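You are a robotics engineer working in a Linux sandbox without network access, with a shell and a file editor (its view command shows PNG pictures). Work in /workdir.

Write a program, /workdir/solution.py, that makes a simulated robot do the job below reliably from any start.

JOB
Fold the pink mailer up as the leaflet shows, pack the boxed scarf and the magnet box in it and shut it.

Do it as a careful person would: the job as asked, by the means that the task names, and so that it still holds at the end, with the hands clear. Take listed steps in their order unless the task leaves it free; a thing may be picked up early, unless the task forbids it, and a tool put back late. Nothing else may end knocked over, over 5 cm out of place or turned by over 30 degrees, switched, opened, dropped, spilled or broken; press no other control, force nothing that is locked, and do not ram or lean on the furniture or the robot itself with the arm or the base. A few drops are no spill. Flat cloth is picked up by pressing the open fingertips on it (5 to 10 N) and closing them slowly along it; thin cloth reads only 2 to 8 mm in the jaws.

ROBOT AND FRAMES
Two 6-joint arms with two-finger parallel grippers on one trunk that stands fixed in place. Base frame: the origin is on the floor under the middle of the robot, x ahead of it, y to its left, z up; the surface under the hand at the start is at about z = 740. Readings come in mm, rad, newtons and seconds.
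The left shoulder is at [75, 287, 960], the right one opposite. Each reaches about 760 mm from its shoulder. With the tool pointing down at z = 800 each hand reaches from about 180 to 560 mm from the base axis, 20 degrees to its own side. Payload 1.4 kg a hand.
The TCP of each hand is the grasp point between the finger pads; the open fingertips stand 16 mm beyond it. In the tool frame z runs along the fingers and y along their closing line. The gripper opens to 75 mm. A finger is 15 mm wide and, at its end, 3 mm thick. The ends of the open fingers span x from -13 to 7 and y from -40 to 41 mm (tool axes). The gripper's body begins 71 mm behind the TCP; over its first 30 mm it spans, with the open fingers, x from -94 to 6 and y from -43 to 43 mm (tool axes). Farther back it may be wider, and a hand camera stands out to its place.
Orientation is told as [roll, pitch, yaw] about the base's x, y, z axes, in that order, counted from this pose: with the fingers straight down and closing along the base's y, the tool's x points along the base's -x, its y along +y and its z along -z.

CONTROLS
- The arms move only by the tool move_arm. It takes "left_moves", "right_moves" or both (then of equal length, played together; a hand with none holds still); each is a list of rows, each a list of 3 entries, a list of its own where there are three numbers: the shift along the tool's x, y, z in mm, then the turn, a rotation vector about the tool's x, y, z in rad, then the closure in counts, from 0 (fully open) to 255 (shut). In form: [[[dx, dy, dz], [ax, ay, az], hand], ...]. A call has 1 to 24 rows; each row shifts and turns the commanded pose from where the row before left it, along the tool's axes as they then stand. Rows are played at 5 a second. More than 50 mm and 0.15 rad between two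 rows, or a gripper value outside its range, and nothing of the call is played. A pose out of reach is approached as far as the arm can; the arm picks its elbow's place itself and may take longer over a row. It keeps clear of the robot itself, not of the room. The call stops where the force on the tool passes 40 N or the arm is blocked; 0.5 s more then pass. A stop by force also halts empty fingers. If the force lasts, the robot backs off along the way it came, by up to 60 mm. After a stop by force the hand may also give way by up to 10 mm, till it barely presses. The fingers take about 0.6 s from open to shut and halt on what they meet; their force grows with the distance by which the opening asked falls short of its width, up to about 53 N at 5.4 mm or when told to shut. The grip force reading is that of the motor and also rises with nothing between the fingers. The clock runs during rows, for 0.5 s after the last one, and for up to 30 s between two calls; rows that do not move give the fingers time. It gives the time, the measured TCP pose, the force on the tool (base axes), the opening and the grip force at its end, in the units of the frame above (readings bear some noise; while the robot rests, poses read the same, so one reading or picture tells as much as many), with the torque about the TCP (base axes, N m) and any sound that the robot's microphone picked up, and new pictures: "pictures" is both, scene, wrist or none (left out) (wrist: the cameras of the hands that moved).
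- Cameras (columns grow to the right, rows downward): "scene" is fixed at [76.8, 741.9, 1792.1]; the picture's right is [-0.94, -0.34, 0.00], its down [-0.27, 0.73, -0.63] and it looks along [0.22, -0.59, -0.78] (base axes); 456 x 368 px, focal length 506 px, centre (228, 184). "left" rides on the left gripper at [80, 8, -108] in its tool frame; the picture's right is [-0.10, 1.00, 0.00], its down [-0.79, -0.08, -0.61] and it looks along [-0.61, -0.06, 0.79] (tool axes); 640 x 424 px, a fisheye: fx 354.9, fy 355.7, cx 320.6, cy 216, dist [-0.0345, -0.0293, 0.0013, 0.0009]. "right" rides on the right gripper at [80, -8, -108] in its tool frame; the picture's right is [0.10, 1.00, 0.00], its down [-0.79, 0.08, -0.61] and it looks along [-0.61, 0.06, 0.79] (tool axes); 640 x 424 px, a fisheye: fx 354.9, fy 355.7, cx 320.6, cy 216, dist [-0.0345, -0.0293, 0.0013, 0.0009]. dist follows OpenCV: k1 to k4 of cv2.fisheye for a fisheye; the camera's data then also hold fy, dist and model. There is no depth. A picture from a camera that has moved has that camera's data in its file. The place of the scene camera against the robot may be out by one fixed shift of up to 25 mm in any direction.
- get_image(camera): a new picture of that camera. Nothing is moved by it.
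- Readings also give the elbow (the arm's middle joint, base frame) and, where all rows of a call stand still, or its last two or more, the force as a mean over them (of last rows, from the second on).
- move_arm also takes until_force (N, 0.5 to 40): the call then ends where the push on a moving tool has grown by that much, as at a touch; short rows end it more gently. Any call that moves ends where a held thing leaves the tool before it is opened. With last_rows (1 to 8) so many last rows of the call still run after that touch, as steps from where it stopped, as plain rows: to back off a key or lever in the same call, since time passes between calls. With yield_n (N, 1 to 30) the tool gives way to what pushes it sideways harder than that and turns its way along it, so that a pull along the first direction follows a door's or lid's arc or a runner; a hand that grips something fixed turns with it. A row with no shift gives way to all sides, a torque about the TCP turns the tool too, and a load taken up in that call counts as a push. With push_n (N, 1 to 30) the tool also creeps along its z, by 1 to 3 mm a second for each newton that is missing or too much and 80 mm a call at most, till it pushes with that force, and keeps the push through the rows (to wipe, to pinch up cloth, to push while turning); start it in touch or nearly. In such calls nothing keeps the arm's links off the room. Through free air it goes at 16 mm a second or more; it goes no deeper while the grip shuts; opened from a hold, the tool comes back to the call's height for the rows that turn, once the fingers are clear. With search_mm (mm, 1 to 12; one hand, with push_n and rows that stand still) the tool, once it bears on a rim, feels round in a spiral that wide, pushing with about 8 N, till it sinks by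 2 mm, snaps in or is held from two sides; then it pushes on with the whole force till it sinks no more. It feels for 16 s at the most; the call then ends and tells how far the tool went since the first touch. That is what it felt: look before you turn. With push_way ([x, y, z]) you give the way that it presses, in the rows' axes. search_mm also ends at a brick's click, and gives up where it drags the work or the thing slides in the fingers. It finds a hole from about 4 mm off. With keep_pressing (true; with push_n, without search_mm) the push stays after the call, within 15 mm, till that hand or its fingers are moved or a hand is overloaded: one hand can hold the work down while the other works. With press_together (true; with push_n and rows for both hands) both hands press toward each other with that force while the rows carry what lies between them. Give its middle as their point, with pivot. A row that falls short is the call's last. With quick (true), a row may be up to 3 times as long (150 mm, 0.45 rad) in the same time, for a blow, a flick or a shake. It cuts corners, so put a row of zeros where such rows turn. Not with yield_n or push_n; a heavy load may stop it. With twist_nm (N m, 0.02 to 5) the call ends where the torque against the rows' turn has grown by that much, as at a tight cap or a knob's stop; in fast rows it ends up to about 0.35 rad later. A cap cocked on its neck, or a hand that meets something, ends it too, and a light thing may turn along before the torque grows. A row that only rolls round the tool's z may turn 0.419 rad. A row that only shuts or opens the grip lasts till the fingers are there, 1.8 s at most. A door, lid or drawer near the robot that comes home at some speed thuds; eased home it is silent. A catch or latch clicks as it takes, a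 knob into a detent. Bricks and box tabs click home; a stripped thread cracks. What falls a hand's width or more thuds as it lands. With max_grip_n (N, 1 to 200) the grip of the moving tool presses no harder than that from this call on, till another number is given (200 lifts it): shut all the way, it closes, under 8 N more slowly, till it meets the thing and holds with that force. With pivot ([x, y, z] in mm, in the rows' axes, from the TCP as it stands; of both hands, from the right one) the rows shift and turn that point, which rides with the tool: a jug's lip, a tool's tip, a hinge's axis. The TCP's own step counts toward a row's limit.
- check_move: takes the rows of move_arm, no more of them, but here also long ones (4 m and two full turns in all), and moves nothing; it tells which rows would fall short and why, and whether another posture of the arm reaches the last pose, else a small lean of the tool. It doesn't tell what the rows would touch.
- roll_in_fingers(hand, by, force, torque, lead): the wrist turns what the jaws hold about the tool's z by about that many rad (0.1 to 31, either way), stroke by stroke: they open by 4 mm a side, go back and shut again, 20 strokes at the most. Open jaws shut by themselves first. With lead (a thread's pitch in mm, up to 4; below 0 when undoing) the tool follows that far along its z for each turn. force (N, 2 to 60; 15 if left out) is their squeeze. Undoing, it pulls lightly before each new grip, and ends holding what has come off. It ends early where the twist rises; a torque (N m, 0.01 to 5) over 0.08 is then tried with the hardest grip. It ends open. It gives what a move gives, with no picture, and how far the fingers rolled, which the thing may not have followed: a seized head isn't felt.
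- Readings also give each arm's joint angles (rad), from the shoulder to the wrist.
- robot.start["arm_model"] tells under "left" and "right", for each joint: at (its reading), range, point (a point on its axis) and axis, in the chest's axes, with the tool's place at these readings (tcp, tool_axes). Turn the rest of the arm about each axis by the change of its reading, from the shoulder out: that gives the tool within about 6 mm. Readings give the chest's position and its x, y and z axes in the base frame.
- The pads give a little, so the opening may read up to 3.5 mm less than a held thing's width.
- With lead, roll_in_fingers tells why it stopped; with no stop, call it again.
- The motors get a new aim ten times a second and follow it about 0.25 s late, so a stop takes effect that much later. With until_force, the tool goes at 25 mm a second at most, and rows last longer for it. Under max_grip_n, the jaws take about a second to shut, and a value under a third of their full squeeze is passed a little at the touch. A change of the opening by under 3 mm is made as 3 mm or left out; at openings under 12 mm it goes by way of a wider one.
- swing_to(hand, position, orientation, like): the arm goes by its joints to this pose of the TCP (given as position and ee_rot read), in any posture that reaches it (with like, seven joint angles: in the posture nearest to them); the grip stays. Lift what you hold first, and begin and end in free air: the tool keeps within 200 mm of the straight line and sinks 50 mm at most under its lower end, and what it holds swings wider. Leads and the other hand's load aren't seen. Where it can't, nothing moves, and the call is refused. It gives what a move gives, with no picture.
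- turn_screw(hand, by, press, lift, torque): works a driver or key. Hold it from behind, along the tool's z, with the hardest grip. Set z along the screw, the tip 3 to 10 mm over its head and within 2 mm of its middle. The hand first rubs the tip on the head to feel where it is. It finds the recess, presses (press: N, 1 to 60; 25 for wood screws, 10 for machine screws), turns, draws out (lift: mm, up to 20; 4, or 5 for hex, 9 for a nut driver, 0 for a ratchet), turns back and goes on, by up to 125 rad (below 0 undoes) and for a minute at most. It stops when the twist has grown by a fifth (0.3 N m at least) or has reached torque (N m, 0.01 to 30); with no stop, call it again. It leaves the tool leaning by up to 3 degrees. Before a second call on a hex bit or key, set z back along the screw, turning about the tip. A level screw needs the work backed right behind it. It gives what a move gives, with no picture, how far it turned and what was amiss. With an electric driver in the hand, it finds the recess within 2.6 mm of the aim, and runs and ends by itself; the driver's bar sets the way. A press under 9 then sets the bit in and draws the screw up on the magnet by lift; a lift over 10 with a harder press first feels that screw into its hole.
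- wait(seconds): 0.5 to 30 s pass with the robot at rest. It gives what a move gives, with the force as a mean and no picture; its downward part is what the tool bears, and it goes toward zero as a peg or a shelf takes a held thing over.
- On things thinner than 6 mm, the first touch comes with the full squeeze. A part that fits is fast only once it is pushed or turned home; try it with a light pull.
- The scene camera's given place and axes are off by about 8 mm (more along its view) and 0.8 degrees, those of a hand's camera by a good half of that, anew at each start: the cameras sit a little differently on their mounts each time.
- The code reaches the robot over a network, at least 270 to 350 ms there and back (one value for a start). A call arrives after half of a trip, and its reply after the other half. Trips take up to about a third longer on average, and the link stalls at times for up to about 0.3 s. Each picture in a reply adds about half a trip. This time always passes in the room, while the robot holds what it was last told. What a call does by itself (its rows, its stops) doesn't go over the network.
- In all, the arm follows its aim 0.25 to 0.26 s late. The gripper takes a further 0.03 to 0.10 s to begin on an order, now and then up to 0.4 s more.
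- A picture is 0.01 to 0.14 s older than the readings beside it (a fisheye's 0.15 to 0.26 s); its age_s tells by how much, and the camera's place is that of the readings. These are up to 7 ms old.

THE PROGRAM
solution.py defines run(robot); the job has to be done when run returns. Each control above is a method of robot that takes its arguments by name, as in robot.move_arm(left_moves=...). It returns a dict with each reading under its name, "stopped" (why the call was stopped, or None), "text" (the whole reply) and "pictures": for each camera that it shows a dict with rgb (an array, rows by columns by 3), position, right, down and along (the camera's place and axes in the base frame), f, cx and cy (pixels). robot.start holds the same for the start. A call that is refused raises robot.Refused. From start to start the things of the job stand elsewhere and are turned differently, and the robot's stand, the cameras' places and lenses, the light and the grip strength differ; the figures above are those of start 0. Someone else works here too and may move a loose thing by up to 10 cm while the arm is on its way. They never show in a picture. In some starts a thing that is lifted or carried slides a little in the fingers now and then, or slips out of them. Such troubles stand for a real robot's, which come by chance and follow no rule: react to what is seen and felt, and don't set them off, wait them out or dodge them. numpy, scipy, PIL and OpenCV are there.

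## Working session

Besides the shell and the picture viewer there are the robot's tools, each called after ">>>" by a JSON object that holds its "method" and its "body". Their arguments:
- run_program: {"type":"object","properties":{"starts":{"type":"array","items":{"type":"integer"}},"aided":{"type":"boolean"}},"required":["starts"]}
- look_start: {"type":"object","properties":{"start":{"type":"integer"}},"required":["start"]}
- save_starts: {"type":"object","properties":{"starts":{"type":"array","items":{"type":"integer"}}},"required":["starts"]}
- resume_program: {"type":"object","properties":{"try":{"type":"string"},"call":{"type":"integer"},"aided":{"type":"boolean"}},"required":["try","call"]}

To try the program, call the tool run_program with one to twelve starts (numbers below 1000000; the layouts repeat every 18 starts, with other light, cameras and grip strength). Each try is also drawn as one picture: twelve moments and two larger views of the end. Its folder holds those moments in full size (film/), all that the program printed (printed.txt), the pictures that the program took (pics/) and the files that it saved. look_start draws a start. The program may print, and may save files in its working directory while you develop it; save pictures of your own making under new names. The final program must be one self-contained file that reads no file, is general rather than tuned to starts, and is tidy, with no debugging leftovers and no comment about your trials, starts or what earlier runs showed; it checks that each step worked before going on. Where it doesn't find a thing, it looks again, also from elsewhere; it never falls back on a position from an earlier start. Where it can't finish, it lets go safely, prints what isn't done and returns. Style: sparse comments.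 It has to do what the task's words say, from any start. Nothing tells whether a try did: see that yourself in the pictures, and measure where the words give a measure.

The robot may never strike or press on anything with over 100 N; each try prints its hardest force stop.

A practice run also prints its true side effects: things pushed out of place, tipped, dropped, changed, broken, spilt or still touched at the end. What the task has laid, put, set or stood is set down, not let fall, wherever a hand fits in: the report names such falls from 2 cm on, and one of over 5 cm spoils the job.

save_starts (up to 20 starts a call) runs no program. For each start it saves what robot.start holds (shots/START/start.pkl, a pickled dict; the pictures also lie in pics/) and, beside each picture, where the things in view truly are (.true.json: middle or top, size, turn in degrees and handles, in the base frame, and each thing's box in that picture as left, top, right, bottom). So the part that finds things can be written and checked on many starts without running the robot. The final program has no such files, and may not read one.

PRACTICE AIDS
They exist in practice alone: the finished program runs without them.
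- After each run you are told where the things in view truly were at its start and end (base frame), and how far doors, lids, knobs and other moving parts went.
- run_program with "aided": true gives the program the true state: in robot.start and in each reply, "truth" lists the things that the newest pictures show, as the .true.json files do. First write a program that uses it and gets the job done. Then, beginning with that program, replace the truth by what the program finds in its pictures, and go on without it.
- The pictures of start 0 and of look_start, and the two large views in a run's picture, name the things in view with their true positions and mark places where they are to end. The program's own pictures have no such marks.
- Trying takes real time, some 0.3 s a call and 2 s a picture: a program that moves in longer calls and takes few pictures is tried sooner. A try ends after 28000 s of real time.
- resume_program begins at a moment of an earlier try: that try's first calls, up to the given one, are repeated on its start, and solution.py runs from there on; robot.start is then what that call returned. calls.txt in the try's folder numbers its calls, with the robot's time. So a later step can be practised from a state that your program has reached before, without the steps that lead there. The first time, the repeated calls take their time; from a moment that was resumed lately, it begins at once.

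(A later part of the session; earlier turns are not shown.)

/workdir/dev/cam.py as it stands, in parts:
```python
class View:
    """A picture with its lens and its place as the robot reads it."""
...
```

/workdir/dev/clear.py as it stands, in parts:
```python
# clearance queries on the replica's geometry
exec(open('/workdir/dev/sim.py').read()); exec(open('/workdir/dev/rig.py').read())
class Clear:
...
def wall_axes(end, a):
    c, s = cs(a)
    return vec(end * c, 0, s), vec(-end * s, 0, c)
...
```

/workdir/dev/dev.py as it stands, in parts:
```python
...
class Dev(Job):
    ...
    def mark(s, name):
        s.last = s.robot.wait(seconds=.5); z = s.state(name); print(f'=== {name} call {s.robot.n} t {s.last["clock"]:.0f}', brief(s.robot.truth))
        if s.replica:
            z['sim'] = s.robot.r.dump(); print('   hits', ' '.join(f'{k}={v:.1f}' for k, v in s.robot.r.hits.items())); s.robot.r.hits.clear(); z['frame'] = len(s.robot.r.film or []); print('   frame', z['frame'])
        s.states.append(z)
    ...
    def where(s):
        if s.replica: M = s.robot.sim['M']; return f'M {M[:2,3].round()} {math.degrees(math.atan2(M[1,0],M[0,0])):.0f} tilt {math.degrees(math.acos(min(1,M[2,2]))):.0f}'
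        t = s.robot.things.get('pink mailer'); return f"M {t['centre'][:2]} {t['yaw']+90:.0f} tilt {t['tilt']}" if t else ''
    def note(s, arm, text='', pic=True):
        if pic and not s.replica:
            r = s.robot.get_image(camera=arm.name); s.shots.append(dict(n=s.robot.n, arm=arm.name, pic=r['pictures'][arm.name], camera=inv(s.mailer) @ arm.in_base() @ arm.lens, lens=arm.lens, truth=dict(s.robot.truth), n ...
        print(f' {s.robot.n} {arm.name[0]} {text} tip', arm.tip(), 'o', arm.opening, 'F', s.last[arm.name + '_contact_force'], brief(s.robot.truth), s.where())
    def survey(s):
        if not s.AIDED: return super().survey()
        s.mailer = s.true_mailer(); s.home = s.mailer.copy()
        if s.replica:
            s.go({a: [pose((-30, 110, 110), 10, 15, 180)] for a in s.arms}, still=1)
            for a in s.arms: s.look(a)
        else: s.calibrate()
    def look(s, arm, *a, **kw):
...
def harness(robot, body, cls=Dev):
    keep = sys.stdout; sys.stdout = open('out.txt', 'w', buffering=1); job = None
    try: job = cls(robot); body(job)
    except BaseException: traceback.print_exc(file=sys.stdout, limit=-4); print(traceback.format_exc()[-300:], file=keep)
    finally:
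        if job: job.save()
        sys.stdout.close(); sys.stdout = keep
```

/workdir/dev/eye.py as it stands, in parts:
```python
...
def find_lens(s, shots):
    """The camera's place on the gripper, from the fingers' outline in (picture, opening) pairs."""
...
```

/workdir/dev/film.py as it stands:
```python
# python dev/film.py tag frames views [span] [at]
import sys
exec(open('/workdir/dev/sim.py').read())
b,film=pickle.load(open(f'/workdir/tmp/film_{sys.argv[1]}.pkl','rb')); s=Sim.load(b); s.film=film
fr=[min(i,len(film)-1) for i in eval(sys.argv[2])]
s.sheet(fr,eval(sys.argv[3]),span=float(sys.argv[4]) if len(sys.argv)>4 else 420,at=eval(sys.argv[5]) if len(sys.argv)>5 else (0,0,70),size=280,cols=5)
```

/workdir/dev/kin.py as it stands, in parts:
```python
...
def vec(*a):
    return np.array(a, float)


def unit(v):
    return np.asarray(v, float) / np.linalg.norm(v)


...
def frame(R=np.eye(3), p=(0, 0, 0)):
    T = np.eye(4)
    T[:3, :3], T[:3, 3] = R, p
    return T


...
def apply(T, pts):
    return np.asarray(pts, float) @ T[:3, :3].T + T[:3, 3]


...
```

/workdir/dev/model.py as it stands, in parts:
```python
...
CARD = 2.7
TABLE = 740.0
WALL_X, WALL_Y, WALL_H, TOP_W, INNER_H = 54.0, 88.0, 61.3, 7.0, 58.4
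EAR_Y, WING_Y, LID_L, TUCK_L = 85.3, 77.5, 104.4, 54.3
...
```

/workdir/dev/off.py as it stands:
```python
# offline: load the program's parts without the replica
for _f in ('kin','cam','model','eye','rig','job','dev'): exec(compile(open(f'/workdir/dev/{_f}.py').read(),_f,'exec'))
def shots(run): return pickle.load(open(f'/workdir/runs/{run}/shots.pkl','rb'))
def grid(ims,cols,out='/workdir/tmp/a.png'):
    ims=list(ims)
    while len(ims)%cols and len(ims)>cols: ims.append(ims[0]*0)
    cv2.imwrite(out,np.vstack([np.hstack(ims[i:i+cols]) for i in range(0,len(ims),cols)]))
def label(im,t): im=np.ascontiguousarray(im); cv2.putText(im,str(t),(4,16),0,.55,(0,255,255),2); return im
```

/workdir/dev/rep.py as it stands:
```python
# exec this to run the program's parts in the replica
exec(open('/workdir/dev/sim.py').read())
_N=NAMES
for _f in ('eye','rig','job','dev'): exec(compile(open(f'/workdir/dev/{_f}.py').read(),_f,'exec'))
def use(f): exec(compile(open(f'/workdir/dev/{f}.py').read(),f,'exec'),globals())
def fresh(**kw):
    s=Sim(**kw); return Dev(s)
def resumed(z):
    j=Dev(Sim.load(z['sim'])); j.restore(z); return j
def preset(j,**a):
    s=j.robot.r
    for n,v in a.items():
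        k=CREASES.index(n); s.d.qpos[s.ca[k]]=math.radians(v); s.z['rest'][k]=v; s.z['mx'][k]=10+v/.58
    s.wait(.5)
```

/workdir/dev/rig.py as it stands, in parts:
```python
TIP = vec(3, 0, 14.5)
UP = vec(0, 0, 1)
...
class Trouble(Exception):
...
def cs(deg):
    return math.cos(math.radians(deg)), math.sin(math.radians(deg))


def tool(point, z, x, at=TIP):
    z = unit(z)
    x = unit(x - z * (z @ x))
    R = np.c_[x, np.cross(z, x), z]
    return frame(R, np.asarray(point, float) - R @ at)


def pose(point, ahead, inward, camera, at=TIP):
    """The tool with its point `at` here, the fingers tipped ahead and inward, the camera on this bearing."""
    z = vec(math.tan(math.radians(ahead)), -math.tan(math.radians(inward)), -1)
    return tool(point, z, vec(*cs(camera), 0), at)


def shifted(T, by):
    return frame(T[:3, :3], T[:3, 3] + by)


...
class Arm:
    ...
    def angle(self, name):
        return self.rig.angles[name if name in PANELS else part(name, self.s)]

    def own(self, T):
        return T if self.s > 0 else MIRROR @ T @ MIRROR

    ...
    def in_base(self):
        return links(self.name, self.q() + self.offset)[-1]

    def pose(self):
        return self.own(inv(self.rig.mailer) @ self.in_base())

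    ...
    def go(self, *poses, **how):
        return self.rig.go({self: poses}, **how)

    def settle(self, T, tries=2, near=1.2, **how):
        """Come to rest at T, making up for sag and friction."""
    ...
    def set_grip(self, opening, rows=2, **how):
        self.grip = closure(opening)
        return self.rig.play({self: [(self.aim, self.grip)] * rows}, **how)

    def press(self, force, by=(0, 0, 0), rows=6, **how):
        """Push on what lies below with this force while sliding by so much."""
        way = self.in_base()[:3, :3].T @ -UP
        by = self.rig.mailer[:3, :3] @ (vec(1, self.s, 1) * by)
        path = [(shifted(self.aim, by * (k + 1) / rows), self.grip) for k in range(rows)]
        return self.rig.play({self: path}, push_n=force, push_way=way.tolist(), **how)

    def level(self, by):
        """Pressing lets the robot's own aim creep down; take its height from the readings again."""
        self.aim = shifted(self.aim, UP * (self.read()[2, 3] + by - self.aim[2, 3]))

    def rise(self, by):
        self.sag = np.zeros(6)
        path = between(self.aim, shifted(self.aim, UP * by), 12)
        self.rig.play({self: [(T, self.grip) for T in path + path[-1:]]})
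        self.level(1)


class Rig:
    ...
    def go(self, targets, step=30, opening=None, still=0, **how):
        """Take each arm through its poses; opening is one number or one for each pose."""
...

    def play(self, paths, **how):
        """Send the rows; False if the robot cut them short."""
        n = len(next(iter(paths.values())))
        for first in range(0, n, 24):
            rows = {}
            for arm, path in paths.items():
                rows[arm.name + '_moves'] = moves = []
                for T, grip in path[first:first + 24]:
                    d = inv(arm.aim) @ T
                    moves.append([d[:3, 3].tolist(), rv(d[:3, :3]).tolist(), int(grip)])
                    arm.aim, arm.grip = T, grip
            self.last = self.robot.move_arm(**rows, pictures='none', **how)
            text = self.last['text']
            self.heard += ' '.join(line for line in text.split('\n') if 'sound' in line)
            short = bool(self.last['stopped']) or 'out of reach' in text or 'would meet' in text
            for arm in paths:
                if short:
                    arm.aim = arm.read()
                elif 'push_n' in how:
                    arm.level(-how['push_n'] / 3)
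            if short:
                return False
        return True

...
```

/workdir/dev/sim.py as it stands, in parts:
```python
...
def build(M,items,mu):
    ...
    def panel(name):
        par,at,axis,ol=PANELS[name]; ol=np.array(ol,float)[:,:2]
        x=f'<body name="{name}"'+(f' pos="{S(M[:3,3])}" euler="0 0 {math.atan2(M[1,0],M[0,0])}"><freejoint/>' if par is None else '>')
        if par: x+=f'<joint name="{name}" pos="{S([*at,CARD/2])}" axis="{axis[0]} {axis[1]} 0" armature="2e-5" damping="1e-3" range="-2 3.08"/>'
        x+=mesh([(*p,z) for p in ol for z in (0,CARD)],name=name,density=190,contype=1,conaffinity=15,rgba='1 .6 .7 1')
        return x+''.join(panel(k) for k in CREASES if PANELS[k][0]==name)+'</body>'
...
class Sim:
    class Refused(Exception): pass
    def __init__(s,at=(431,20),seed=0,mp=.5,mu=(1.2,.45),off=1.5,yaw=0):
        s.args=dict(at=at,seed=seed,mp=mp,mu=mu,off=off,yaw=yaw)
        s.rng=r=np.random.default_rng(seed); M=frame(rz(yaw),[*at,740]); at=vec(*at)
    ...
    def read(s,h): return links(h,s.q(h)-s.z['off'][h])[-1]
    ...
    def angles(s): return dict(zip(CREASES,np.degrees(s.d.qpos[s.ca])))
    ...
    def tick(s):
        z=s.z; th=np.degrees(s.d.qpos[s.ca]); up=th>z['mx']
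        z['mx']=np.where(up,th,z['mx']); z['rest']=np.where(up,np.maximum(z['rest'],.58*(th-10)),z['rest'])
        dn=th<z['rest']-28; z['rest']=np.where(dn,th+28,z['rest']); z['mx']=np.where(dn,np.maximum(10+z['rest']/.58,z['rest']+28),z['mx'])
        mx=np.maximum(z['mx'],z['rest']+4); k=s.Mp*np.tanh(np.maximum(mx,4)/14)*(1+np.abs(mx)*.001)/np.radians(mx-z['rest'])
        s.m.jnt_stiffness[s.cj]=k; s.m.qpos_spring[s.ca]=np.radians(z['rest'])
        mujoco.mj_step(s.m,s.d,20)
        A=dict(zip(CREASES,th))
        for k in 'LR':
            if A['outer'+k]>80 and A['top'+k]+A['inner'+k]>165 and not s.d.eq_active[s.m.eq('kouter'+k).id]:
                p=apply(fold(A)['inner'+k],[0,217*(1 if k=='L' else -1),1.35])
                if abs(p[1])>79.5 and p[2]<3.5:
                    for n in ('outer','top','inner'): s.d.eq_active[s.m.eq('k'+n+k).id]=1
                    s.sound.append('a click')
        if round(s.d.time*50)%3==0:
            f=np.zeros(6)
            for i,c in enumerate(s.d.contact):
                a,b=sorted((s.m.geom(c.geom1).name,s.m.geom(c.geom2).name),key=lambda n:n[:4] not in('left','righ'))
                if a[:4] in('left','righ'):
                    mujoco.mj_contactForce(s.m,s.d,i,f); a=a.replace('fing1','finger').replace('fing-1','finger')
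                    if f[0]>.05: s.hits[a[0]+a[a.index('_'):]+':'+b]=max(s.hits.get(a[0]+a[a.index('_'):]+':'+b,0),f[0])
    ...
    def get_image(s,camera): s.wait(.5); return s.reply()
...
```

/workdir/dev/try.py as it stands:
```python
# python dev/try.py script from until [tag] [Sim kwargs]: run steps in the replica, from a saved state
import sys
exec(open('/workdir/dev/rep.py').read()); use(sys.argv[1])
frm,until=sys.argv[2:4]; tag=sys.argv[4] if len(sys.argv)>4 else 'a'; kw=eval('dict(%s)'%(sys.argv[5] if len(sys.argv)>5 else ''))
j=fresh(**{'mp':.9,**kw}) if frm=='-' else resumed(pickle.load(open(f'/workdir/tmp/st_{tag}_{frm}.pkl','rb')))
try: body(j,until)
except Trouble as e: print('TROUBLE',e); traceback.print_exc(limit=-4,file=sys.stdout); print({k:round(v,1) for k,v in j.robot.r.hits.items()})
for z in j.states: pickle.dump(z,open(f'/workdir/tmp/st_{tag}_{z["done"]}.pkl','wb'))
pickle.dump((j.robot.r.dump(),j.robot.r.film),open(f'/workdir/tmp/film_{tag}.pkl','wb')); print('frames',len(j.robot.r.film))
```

View /workdir/runs/017_start7/film.png

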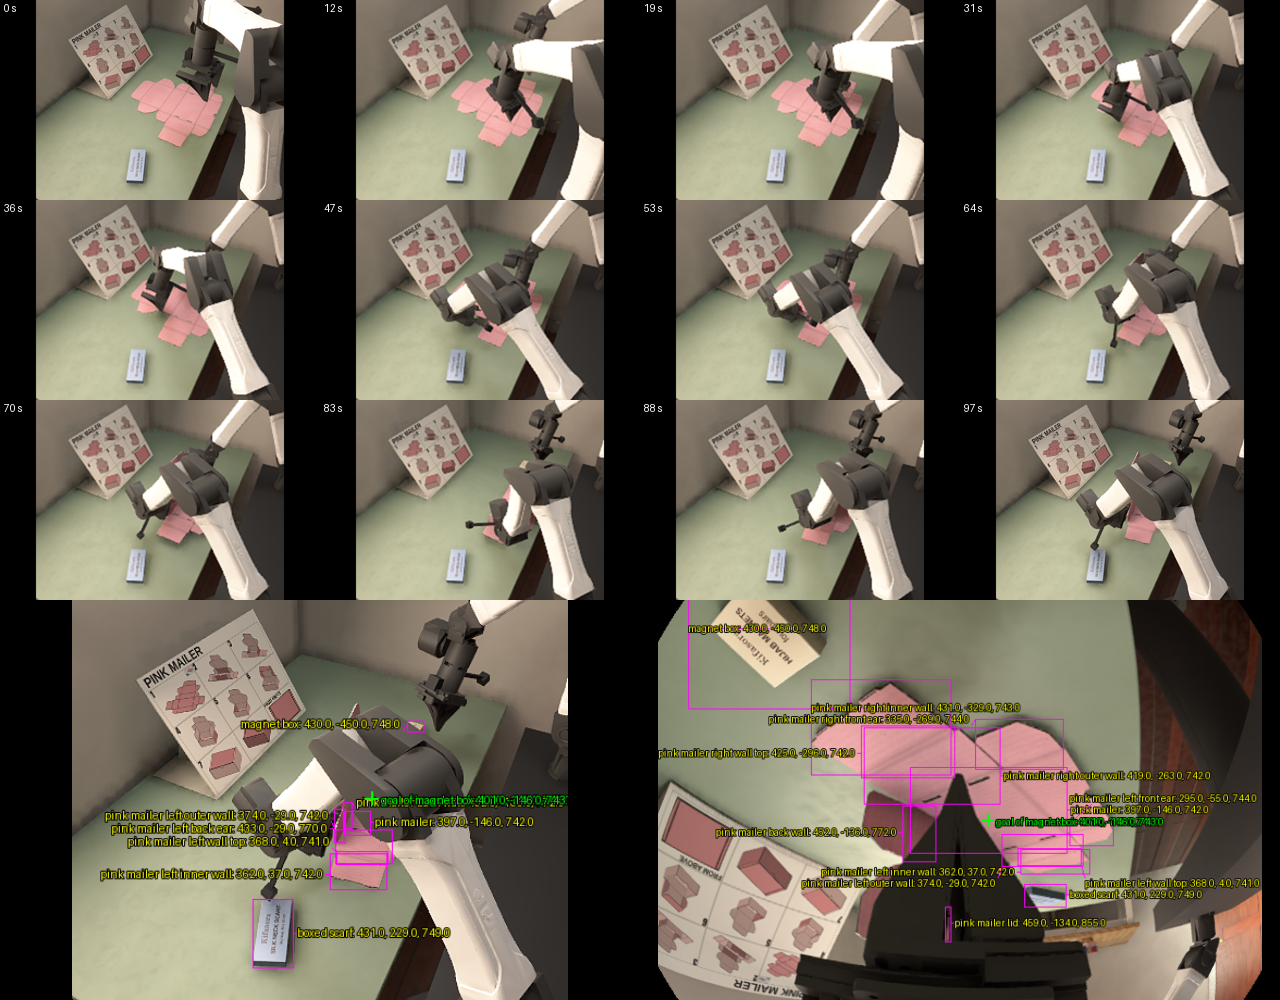

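```bash
cd /workdir; python - <<'E'
s=open('dev/sim.py').read()
s=s.replace("""x=f'<body name="{name}"'+(""","""heavy=1 if name in('floor','lid','back','front') else 5
        x=f'<body name="{name}" gravcomp="{1-1/heavy}"'+(""").replace("density=190,","density=190*heavy,")
a=s.index("        z=s.z; th=np.degrees"); b=s.index("        s.m.jnt_stiffness")
s=s[:a]+"""        z=s.z; th=np.degrees(s.d.qpos[s.ca]); r=z['rest']; Y=np.maximum(13+.62*abs(r),np.minimum(z['mx'],28)); e=th-r
        out=np.sign(e)*np.maximum(abs(e)-np.where(e*r>=0,Y,np.minimum(Y,s.rev)),0); r=z['rest']=r+.55*out
        z['mx']=np.maximum(z['mx'],13+.62*abs(r)); k=s.Mp*np.tanh(z['mx']/14)*(1+(z['mx']-13)*.003)/np.radians(z['mx'])
"""+s[b:]
s=s.replace("    class Refused(Exception): pass\n","    class Refused(Exception): pass\n    rev=30\n")
open('dev/sim.py','w').write(s)
s=open('dev/rep.py').read().replace("s.z['mx'][k]=10+v/.58","s.z['mx'][k]=13+.62*abs(v)"); open('dev/rep.py','w').write(s)
E
cat >> dev/clear.py <<'E'
_C={}
def score(angles,T,o,skip,spots,other=None,touch=()):
    worst=(9,'')
    for at in spots:
        C=_C.get(at) or _C.setdefault(at,Clear(at[:2],*at[2:])); sl,out=C(angles,T,o,skip=skip,other=other)
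        worst=min(worst,(sl/.15,f'slack{at}'),*[((v+1.5)*2 if k.split(':')[0] in('f0','f1') and k.split(':')[1] in touch else v/12,k) for k,v in out.items()])
    return worst
def best(angles,make,x0,spots,o=0,skip=(),other=None,touch=(),pull=.002,n=400,seed=0):
    r=np.random.default_rng(seed); x0=vec(*x0); f=lambda x:min(score(angles,make(*x),o,skip,spots,other,touch)[0],1.3)-pull*np.abs(x-x0).sum()
    x,v=x0,f(x0)
    for i in range(n):
        y=x+r.normal(size=len(x))*r.choice([2,6,20])*(r.random(len(x))<.6); w=f(y)
        if w>v: x,v=y,w
    s=score(angles,make(*x),o,skip,spots,other,touch); return x.round().astype(int).tolist(),round(s[0],2),s[1]
SPOTS=[(390,-130),(410,-130),(390,130),(410,130),(400,0)]
E
cat > tmp/s2.py <<'E'
exec(open('/workdir/dev/clear.py').read())
def ear_point(end,a,E,r,deep,off=4.5):
    u,n=wall_axes(end,a); c,s=cs(E); Y=vec(0,1,0)
    return vec(54*end,EAR_Y,CARD/2)+r*u+deep*(c*Y+s*n)+off*(s*Y-c*n)
H=(pose((-10,15,3),30,25,180),0)
print('holder',best(dict(front=85,back=90),lambda a,i,c:pose((-10,15,3),a,i,c),(30,25,180),SPOTS,skip=[('f','floor'),('f','table')]))
for end,e in ((-1,'fearL'),(1,'bearL')):
  for x0 in ((0,45,90),(10,45,180)):
    print(e,x0); x=x0
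    for E in (-20,0,30,60,90,120,145):
        r=best({'front':85,'back':88,e:E},lambda a,i,c:pose(ear_point(end,88,E,22,36),a,i,c),x,SPOTS,other=H,touch=(e,),skip=[('f0','outer'),('f0','floor')]); x=r[0]; print('  ',E,r)
E
python tmp/s2.py
```

```text
holder ([29, 3, 180], np.float64(0.64), 'f2:front')
fearL (0, 45, 90)
   -20 ([29, 41, 112], np.float64(1.3), 'f0:fearL')
   0 ([30, 41, 109], np.float64(1.41), 'f0:fearL')
   30 ([32, 41, 97], np.float64(1.3), 'f0:fearL')
   60 ([32, 54, 97], np.float64(1.34), 'f0:fearL')
   90 ([30, 51, 119], np.float64(1.34), 'f0:fearL')
   120 ([30, 51, 119], np.float64(1.3), 'f2:fearL')
   145 ([3, 51, 110], np.float64(1.3), 'f2:fearL')
fearL (10, 45, 180)
   -20 ([-66, 46, 258], np.float64(-7.47), 'f0:fearL')
   0 ([-65, 4, 260], np.float64(-7.51), 'f0:fearL')
   30 ([-48, -43, 262], np.float64(-8.41), 'f0:fearL')
   60 ([-10, -145, 241], np.float64(1.3), 'f2:innerL')
   90 ([-9, -145, 239], np.float64(1.31), 'f2:innerL')
   120 ([-7, -145, 241], np.float64(1.32), 'rail:bearL')
   145 ([-5, -148, 248], np.float64(1.3), 'f2:fearL')
bearL (0, 45, 90)
   -20 ([-2, -8, 83], np.float64(-3.5), 'rail:wingL')
   0 ([1, -22, 89], np.float64(-5.71), 'f1:bearL')
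   30 ([74, -65, 89], np.float64(-9.37), 'f0:bearL')
   60 ([168, -116, 125], np.float64(1.31), 'slack(410, 130)')
   90 ([181, -115, 158], np.float64(1.36), 'rail:table')
   120 ([204, -113, 194], np.float64(0.87), 'rail:table')
   145 ([232, -168, 180], np.float64(1.3), 'f2:wingL')
bearL (10, 45, 180)
   -20 ([-10, 8, 232], -1.46, 'slack(410, -130)')
   0 ([-15, 29, 245], np.float64(1.33), 'f0:bearL')
   30 ([-15, 34, 257], np.float64(1.31), 'f0:bearL')
   60 ([-15, 35, 247], np.float64(1.3), 'f0:bearL')
   90 ([19, 39, 248], np.float64(1.31), 'rail:wingL')
   120 ([30, 43, 246], np.float64(1.24), 'rail:wingL')
   145 ([34, 41, 258], np.float64(0.92), 'rail:fearL')
```

```bash
cd /workdir; cat > dev/job.py <<'E'


WORK_X = 402


def span(a, b, step):
    return np.linspace(a, b, 1 + max(1, math.ceil(abs(b - a) / step)))


def along(table, t):
    """The columns of a table of rows, interpolated at t on its first column."""
    table = np.array(table, float)
    return [np.interp(t, table[:, 0], column) for column in table.T[1:]]


def wall_axes(end, wall, ear=0):
    """Up a wall (end: -1 front, 1 back), out along its ear, and the ear's inward normal."""
    (c, s), (C, S) = cs(wall), cs(ear)
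    inward, side = vec(-end * s, 0, c), vec(0, 1, 0)
    return vec(end * c, 0, s), C * side + S * inward, C * inward - S * side


def ear_point(end, wall, ear, up, out, off=0):
    u, d, n = wall_axes(end, wall, ear)
    return vec(WALL_X * end, EAR_Y, CARD / 2) + up * u + out * d - off * n


def ear_pinch(end, table, wall, camera_up=False, opening=0):
    """The tool on an ear; the table's rows are wall angle, ear angle, slant of the fingers, up and out."""
    ear, slant, up, out = along(table, wall)
    u, d, _ = wall_axes(end, wall, ear)
    c, s = cs(slant)
    return tool(ear_point(end, wall, ear, up, out), -(c * d + s * u), (c * u - s * d) * (1 if camera_up else -1),
                TIP + [0, max(0, opening / 2 - 2), 0])


BACK_ARC = [(0, 42, -5, 40, 14), (20, 42, 10, 41, 14), (58, 38, 27, 43, 15), (80, 15, 28, 44, 16),
            (100, -15, 28, 44, 16), (130, -24, 28, 44, 16), (152, -34, 28, 44, 16)]
FRONT_LIFT = [(0, 42, 0, 38, 14), (30, 42, 18, 39, 14), (70, 25, 42, 41, 14), (95, 0, 42, 42, 14)]
FRONT_ARC = [(50, 20, 32, 38, 14), (70, 15, 32, 38, 14), (95, -10, 32, 38, 14), (130, -22, 32, 38, 14),
             (152, -34, 32, 38, 14)]
# ear angle, then the tool's ahead, inward and camera bearing
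SWEEP = {-1: [(-25, 22, 42, 105), (90, 22, 46, 105), (150, 3, 50, 105)],
         1: [(-25, -12, 32, 235), (60, -12, 35, 240), (90, 15, 39, 243), (150, 33, 42, 250)]}
# the inner fingertip's y and z, the tool's inward lean and the opening
ROLL = [(222, 5, 52, 0), (192, 5, 52, 0), (172, 13, 52, 0), (152, 28, 52, 0), (126, 45, 50, 0), (104, 53, 46, 0),
        (95, 58, 44, 0), (88, 80, 40, 0), (74, 92, 36, 8), (60, 88, 32, 24), (52, 76, 28, 42), (50, 62, 22, 46),
        (52, 46, 12, 42), (60, 32, 4, 32), (68, 22, 0, 24)]


class Job(Rig):
    def calibrate(self):
        over = pose((-30, 110, 110), 10, 15, 180)
        shots = {arm: [] for arm in self.arms}
        for opening in (75, 0):
            self.go({arm: [over] for arm in self.arms}, opening=opening, still=4)
            for arm in self.arms:
                shots[arm].append((View(self.robot.get_image(camera=arm.name)['pictures'][arm.name]), arm.opening))
        for arm in self.arms:
            arm.lens = find_lens(arm.s, shots[arm])
            self.look(arm)

    def park(self, *arms):
        self.go({arm: [pose((-50, 220, 130), 10, 20, 150)] for arm in arms})

    def hold(self, arm, x, y, ahead, inward, camera, force=20):
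        def at(z):
            return pose((x, y, z), ahead, inward, camera)
        arm.go(shifted(at(105), (-15, 40, 0)), at(80), at(20), opening=0, still=2)
        self.look(arm)
        arm.settle(at(9), tries=1, near=2)
        arm.press(force, rows=8, keep_pressing=True)

    def unhold(self, arm):
        arm.rise(20)
        T = arm.pose()
        arm.go(shifted(T, (-10, 20, 65)), shifted(T, (-25, 90, 90)))
        self.park(arm)

    def pry(self, arm, x, edge, radius, ahead, preload, top=48):
        """Lift a flap off the table by the friction of one finger pad on its cut edge."""
        def at(gap, z):
            return pose((x, edge + gap, z), ahead, 7, 188, vec(7, 37.5, 14.5))
        arm.go(at(25, 85), at(10, 60), at(7, 13), opening=75, still=2)
        self.look(arm)
        arm.settle(at(4, 4), tries=1)
        arm.press(3, rows=4)
        arm.press(3, by=(0, -preload, 0), rows=5)
        start, inward = shifted(arm.aim, UP), self.mailer[:3, 1] * -arm.s
        arc = [shifted(start, inward * radius * (1 - cs(a)[0]) + UP * (radius * cs(a)[1] + 2))
               for a in np.arange(1, top / 210 * radius + 1) * 210 / radius]
        self.play({arm: [(T, arm.grip) for T in arc + arc[-1:]]})
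        self.note(arm, 'pried')
        arm.sag = np.zeros(6)
        arm.go(at(14, radius * cs(top)[1] + 5), still=1)
        arm.level(0)
        self.look(arm)

    def pry_ear(self, arm, end):
        for preload in (20, 26, 32):
            self.pry(arm, end * 80, 134.5, 49, 18 if end > 0 else 5, preload)
            if arm.angle('bear' if end > 0 else 'fear') > 10:
                return
        raise Trouble('an ear would not lift off the table')

    def take_ear(self, arm, at):
        T = at(0, 36)
        arm.go(shifted(T, (0, 70, 40)), opening=36)
        arm.settle(shifted(T, (0, 52, -1)), 1)
        self.look(arm)
        arm.settle(shifted(T, (0, 40, -3)), 1)
        arm.go(shifted(T, (0, 15, -3)), shifted(T, (0, -2, -1)), step=8, still=1)
        arm.go(*[at(0, o) for o in (29, 22, 15, 8)], opening=(29, 22, 15, 8), still=1)
        arm.set_grip(0, rows=4, max_grip_n=25)
        self.note(arm, 'grip')

    def turn(self, arm, at, *stops):
        for a, b in zip(stops, stops[1:]):
            arm.go(*[at(t) for t in span(a, b, 4)[1:]], still=1)
            self.note(arm, f'turn {b}')

    def let_go(self, arm, T):
        arm.set_grip(26, max_grip_n=200)
        arm.go(shifted(T, -T[:3, 2] * 50 + (0, 10, 0)), still=1)
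        self.look(arm, drift=12)

    def push_blank(self, end, x):
        """Both hands push on the side panels' edges at this end till the mailer's middle is at x, square."""
        def at(gap, z):
            return pose((end * (49.7 + gap), 186, z), 0, 33, 90)
        self.go({arm: [shifted(at(12, 70), (0, 25, 0)), at(12, 16)] for arm in self.arms}, opening=0, still=2)
        for arm in self.arms:
            self.look(arm)
            arm.settle(at(12, 5), tries=1, near=2)
        goal = frame(p=[x, self.mailer[1, 3], TABLE])
        way = {arm: goal @ arm.own(at(1.5, 0)) for arm in self.arms}
        self.press({arm: np.zeros(3) for arm in self.arms}, 2, rows=4)
        for gain in (1, 1.2):
            by = {arm: (apply(way[arm], TIP) - apply(arm.in_base(), TIP)) * [gain, 0, 0] for arm in self.arms}
            self.press(by, 2, rows=3 + int(max(abs(b[0]) for b in by.values()) / 8))
        self.press({arm: vec(end * 16, 0, 0) for arm in self.arms}, 1, rows=3)
        self.mailer = goal
        for arm in self.arms:
            arm.rise(15)
        self.go({arm: [shifted(at(15, 70), (0, 25, 0))] for arm in self.arms}, still=1)
        for arm in self.arms:
            self.look(arm, drift=10)

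    def square(self, nearer_only=False):
        x, yaw = self.mailer[0, 3], math.degrees(math.asin(self.mailer[1, 0]))
        ahead = 186 * abs(cs(yaw)[1])
        if x > WORK_X + 12 or abs(yaw) > 5:
            self.push_blank(1, min(WORK_X, x - ahead))
        if self.mailer[0, 3] < WORK_X - 12 and not nearer_only:
            self.push_blank(-1, WORK_X)

    def worker(self):
        return self.left if self.mailer[1, 3] < 5 else self.right

    def back_wall(self):
        arm = self.worker()
        self.park(arm)
        self.hold(arm.other, -5, 50, 12, 20, 90, force=22)
        self.pry_ear(arm, 1)

        def at(wall, opening=0):
            return ear_pinch(1, BACK_ARC, wall, False, opening)
        self.take_ear(arm, at)
        self.turn(arm, at, 0, 40, 80)
        arm.set_grip(0, max_grip_n=200)
        self.unhold(arm.other)
        self.turn(arm, at, 80, 120, 152, 88)
        self.let_go(arm, at(88))

    def front_wall(self):
        arm = self.worker()
        self.park(arm)
        self.hold(arm.other, 20, 45, 22, 22, 90, force=22)
        self.pry_ear(arm, -1)

        def at(wall, opening=0):
            return ear_pinch(-1, FRONT_LIFT, wall, True, opening)
        self.take_ear(arm, at)
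        self.turn(arm, at, 0, 60, 100, 65)
        self.let_go(arm, at(65))

    def front_over(self):
        arm = self.worker()

        def at(wall):
            return ear_pinch(-1, FRONT_ARC, wall)
        start = max(self.angles['front'], 50)
        T = at(start)
        arm.go(pose((-90, 170, 110), 10, 35, 150), shifted(T, -T[:3, 2] * 70), opening=34)
        arm.settle(shifted(T, -T[:3, 2] * 45), 1)
        self.look(arm)
        arm.go(T, step=10, still=1)
        arm.set_grip(0, rows=4, max_grip_n=200)
        self.turn(arm, at, start, 120, 150, 90)
        self.let_go(arm, at(90))

    def hold_floor(self, arm):
        self.hold(arm, -2, 15, 25, 20, 180)

    def sweep_ear(self, arm, end):
        wall, ear = ('back', 'bear') if end > 0 else ('front', 'fear')

        def at(angle):
            return pose(ear_point(end, max(self.angles[wall], 85), angle, 20, 36, 4.5), *along(SWEEP[end], angle))
        first = min(arm.angle(ear), 0) - 22
        arm.go(shifted(at(first), (0, 60, 70)), shifted(at(first), (0, 40, 10)), opening=0, still=1)
        self.look(arm)
        arm.go(*[at(a) for a in span(first, 148, 10)], step=12, still=2)
        self.note(arm, 'swept')
        arm.go(*[at(a) for a in span(148, 65, 14)[1:]])
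        arm.go(shifted(at(65), (0, 40, 30)), shifted(at(65), (-10 * end, 60, 75)), still=1)
        self.look(arm)

    def roll_side(self, arm):
        for preload in (20, 26, 32):
            self.pry(arm, -8, 214.7, 65, 22, preload, top=40)
            if sum(arm.angle(n) for n in ('outer', 'top', 'inner')) > 10:
                break
        else:
            raise Trouble('a side would not lift off the table')

        def at(y, z, inward, opening):
            return pose((-8, y, z), 28, inward, 180, TIP - [0, opening / 2, 0])
        arm.go(at(240, 50, 45, 0), at(232, 12, 52, 0), opening=0, still=2)
        self.look(arm)
        arm.settle(at(*ROLL[0]), 1)
        for part_ in (ROLL[1:3], ROLL[3:7], ROLL[7:10], ROLL[10:12], ROLL[12:]):
            arm.go(*[at(*row) for row in part_], opening=[row[3] for row in part_], step=8, still=1)
            self.note(arm, 'roll')
        arm.go(at(76, 18, 0, 17), opening=17, still=1)
        self.note(arm, 'near')
        arm.set_grip(0, rows=4, max_grip_n=30)
        self.note(arm, 'pinch ' + self.heard)
        arm.set_grip(30, max_grip_n=200)
        self.note(arm, 'open')
        arm.go(at(70, 80, 0, 30), at(90, 110, 10, 30), still=1)
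        self.look(arm)
E
python - <<'E'
s=open('/workdir/dev/rig.py').read()
a=s.index('        """Push on what lies below'); b=s.index('    def level(')
s=s[:a]+'''        """Push on what lies below with this force while sliding by so much."""
        return self.rig.press({self: self.rig.mailer[:3, :3] @ (vec(1, self.s, 1) * by)}, force, rows, **how)

'''+s[b:]
s=s.replace('''    def play(self, paths, **how):''','''    def press(self, shifts, force, rows, **how):
        way = sum(arm.in_base()[:3, :3].T @ -UP for arm in shifts) / len(shifts)
        paths = {arm: [(shifted(arm.aim, by * (k + 1) / rows), arm.grip) for k in range(rows)] for arm, by in shifts.items()}
        return self.play(paths, push_n=force, push_way=unit(way).tolist(), **how)

    def play(self, paths, **how):''')
open('/workdir/dev/rig.py','w').write(s)
E
cat > dev/x7.py <<'E'

def s_survey(j): j.survey(); j.square(True)
def s_back(j): j.back_wall()
def s_square(j): j.park(*j.arms); j.square()
def s_front(j): j.front_wall()
def s_fover(j): j.front_over()
def s_ears1(j):
    w = j.worker(); j.unhold(w.other); j.hold_floor(w.other); j.sweep_ear(w, -1); j.sweep_ear(w, 1); j.park(w)
def s_ears2(j):
    w = j.worker().other; j.unhold(w); j.hold_floor(w.other); j.sweep_ear(w, -1); j.sweep_ear(w, 1); j.park(w)
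def s_side1(j):
    w = j.worker().other; j.roll_side(w); j.park(w)
def s_side2(j):
    w = j.worker(); j.unhold(w); j.hold_floor(w.other); j.roll_side(w); j.park(w); j.unhold(w.other)
STEPS = [s_survey, s_back, s_square, s_front, s_fover, s_ears1, s_ears2, s_side1, s_side2]
def body(j, until=None):
    names = [f.__name__ for f in STEPS]
    for f in STEPS[names.index(j.done) + 1 if j.done else 0:]:
        f(j); j.mark(f.__name__)
        if f.__name__ == until: break
def run(robot): harness(robot, body)
E
cat > dev/two.sh <<'E'
# two.sh script from until posA posB : two replica runs side by side
cd /workdir
(python dev/try.py $1 $2 $3 a "at=($4),mu=(.8,.45),mp=1.6" > tmp/a.txt 2>&1 &  python dev/try.py $1 $2 $3 b "at=($5),mu=(.8,.45),mp=1.6" > tmp/b.txt 2>&1; wait)
cut -c1-${W:-220} tmp/a.txt tmp/b.txt | grep -v -e "${SKIP:-look}" -e '^   frame'
E
time sh dev/two.sh x7 - s_fover 331,-80 481,20
```

```text
=== s_survey call 4 t 3 
   hits 
 16 l pried tip [91.6 80.6 42.9] o 75.2 F [-4.4, 10.7, 2.1] bearL51 M [332. -80.] -0 tilt 0
 27 l grip tip [96.6 94.9 10.5] o 2.6 F [2.6, 0.3, 2.3] bearL43 M [333. -80.] -1 tilt 0
 28 l turn 40 tip [84.2 96.9 33.9] o 2.6 F [7.7, -1.0, -3.1] back35 bearL43 M [335. -79.] -2 tilt 0
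 29 l turn 80 tip [ 59.7 104.2  41. ] o 2.5 F [3.3, 0.4, -0.1] back79 lid-4 bearL19 wingL-4 M [335. -79.] -2 tilt 0
   ! 30 stopped in row 2 (left) by force
 34 l turn 120 tip [30.4 90.3 48.2] o 2.3 F [2.1, -0.4, 3.2] back119 lid5 bearL-11 wingL-29 M [304. -94.] -13 tilt 0
 35 l turn 152 tip [17.6 81.9 46.6] o 3.6 F [1.9, 5.4, 19.1] back140 lid14 bearL-31 wingL-37 bearR-11 M [ 315. -109.] -5 tilt 0
 36 l turn 88 tip [49.8 93.4 49.9] o 2.3 F [6.0, -0.5, 3.2] back88 fearL2 bearL7 outerL2 wingL-16 M [ 317. -101.] -8 tilt 2
=== s_back call 40 t 63 back79 bearL-3 wingL-16
   hits r_finger_0:floor=42.6 l_finger_0:table=7.3 l_finger_0:bearL=93.4 l_finger_1:bearL=10.5 l_finger_2:wingL=54.2 l_finger_1:wingL=21.1
=== s_square call 58 t 87 back78 bearL-3 wingL-16
   hits r_cam:slab=12.9 l_finger_0:table=15.1 r_finger_0:table=10.0 r_finger_0:innerR=4.9 l_finger_0:innerL=3.3
 71 l pried tip [-68.6  66.8  43.6] o 75.0 F [-3.3, 4.8, -0.4] back78 fearL20 bearL-3 wingL-16 M [411. -96.] 1 tilt 0
 82 l grip tip [-91.3  95.    9.9] o 2.6 F [1.9, 0.9, 1.8] back78 fearL43 bearL-3 wingL-16 M [412. -96.] 1 tilt 0
 83 l turn 60 tip [-66.5  94.9  37. ] o 2.5 F [1.8, -3.8, -7.7] front50 back79 fearL34 bearL-3 wingL-16 outerR2 M [414. -93.] 7 tilt 4
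TROUBLE the left arm does not reach [-51. 112.  51.]
Traceback (most recent call last):
  File "job", line 119, in turn
  File "rig", line 110, in go
  File "rig", line 151, in go
  File "rig", line 96, in route
Trouble: the left arm does not reach [-51. 112.  51.]
{'r_finger_0:floor': np.float64(32.6), 'l_finger_0:table': np.float64(8.0), 'l_finger_0:fearL': np.float64(19.5), 'l_finger_1:fearL': np.float64(21.7)}
frames 417
=== s_survey call 20 t 25 
   hits r_finger_0:table=10.3 l_finger_0:table=8.7 l_finger_0:innerL=3.3 r_finger_0:innerR=0.6
 33 r pried tip [89.  80.8 44.4] o 75.2 F [-1.6, -8.5, 0.2] bearR51 M [397.  21.] -1 tilt 0
 44 r grip tip [95.6 94.9 10.3] o 2.6 F [-1.1, -0.8, 1.7] bearR42 M [398.  21.] -0 tilt 0
 45 r turn 40 tip [84.9 96.6 34. ] o 2.6 F [12.6, 0.5, -4.4] back35 bearR42 M [401.  19.] 2 tilt 1
 46 r turn 80 tip [ 63.9 105.9  40.9] o 2.6 F [5.9, -1.4, -2.8] back80 lid-4 bearR19 wingR-4 M [402.  18.] 2 tilt 1
 51 r turn 120 tip [33.4 89.5 53.3] o 2.1 F [5.5, -1.9, 3.2] back114 lid7 wingR-19 M [358.  31.] 20 tilt 4
 52 r turn 152 tip [17.8 82.  45.7] o 3.3 F [4.3, -2.2, 9.1] back139 lid11 bearL-9 bearR-28 wingR-26 M [371.  51.] 7 tilt 0
 53 r turn 88 tip [56.9 98.1 48.5] o 2.4 F [9.4, -2.0, 0.0] back88 outerR2 wingR-9 M [403.  49.] -3 tilt 2
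=== s_back call 57 t 85 back76 wingR-9
   hits l_finger_0:floor=45.4 r_finger_0:table=8.3 r_finger_0:bearR=70.8 r_finger_1:bearR=9.5 r_finger_2:wingR=37.3 r_finger_1:wingR=22.1
=== s_square call 59 t 88 back77 wingR-9
   hits 
 72 r pried tip [-70.   74.7  38.8] o 75.1 F [-0.5, -5.6, -3.1] back77 fearR55 wingR-9 M [409.  47.] -5 tilt 0
 82 r grip tip [-91.1  94.9  10.4] o 2.6 F [1.7, -0.0, 3.9] back77 fearR42 wingR-9 M [410.  47.] -5 tilt 0
 83 r turn 60 tip [-68.4  94.6  39.3] o 2.6 F [0.3, 3.8, -8.5] front48 back78 outerL2 fearR34 wingR-9 M [412.  42.] -11 tilt 5
TROUBLE the right arm does not reach [-49. 112.  51.]
Traceback (most recent call last):
  File "job", line 119, in turn
  File "rig", line 110, in go
  File "rig", line 151, in go
  File "rig", line 96, in route
Trouble: the right arm does not reach [-49. 112.  51.]
{'l_finger_0:floor': np.float64(29.4), 'r_finger_0:front': np.float64(11.2), 'r_finger_0:fearR': np.float64(19.8), 'r_finger_1:fearR': np.float64(20.7)}
frames 419
real	0m36.445s
user	1m10.231s
sys	0m0.211s
```

```bash
cd /workdir; grep -n "frame" tmp/a.txt; python dev/film.py a "[150,165,180,188,194]" "[(0,15),(-90,15),(0,89)]" 380 "(20,60,90)"
```

```text
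5:   frame 7
21:   frame 215
28:   frame 289
44:frames 417
```

View /workdir/tmp/a.png

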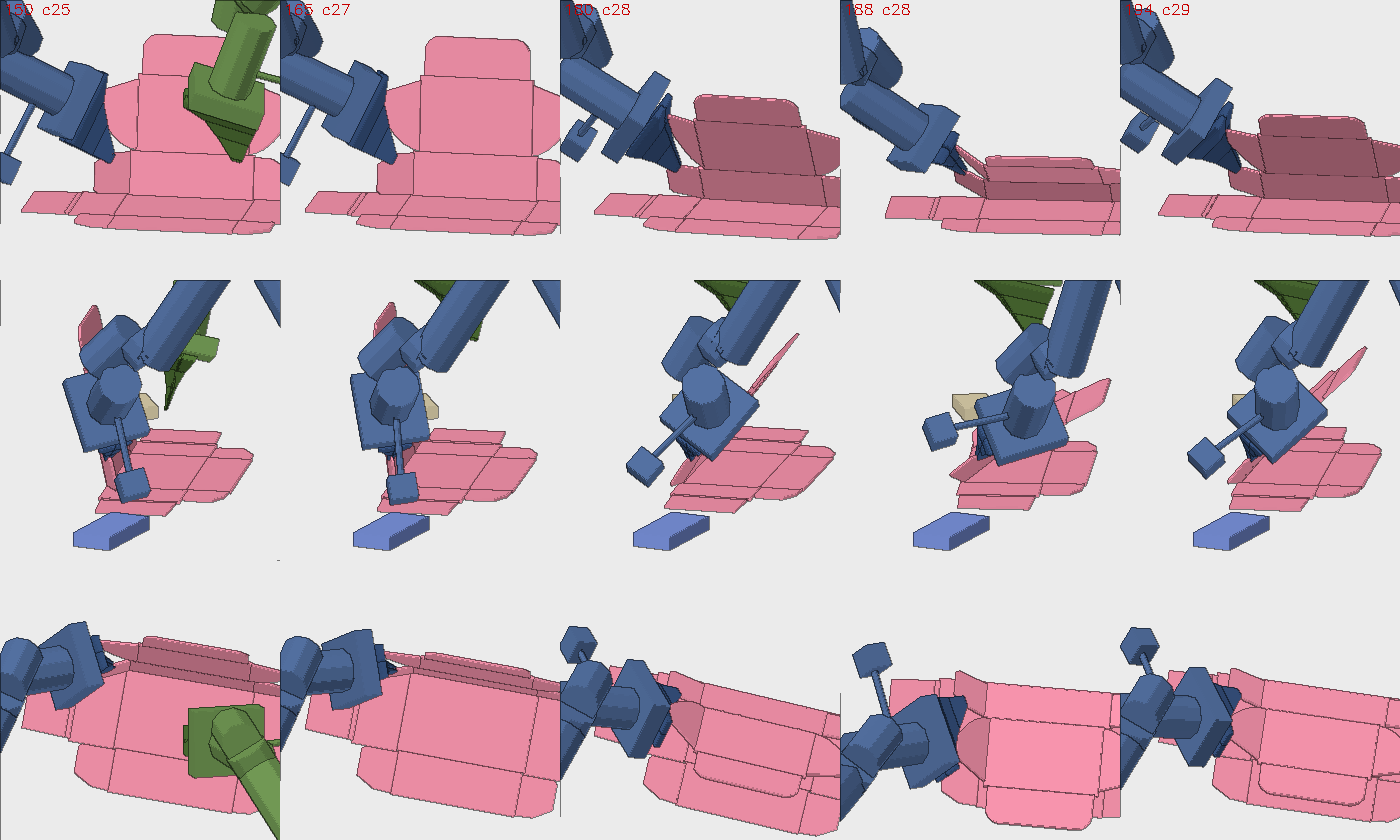

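```bash
cd /workdir; python - <<'E'
exec(open('dev/off.py').read())
S=shots('017_start7')
grid([label(cv2.resize(z['pic']['rgb'][...,::-1],None,fx=.6,fy=.6),f"{z['n']} {z.get('note','look')}") for z in S if z['n']>=37][:12],4)
E
```

```text
(no output)
```

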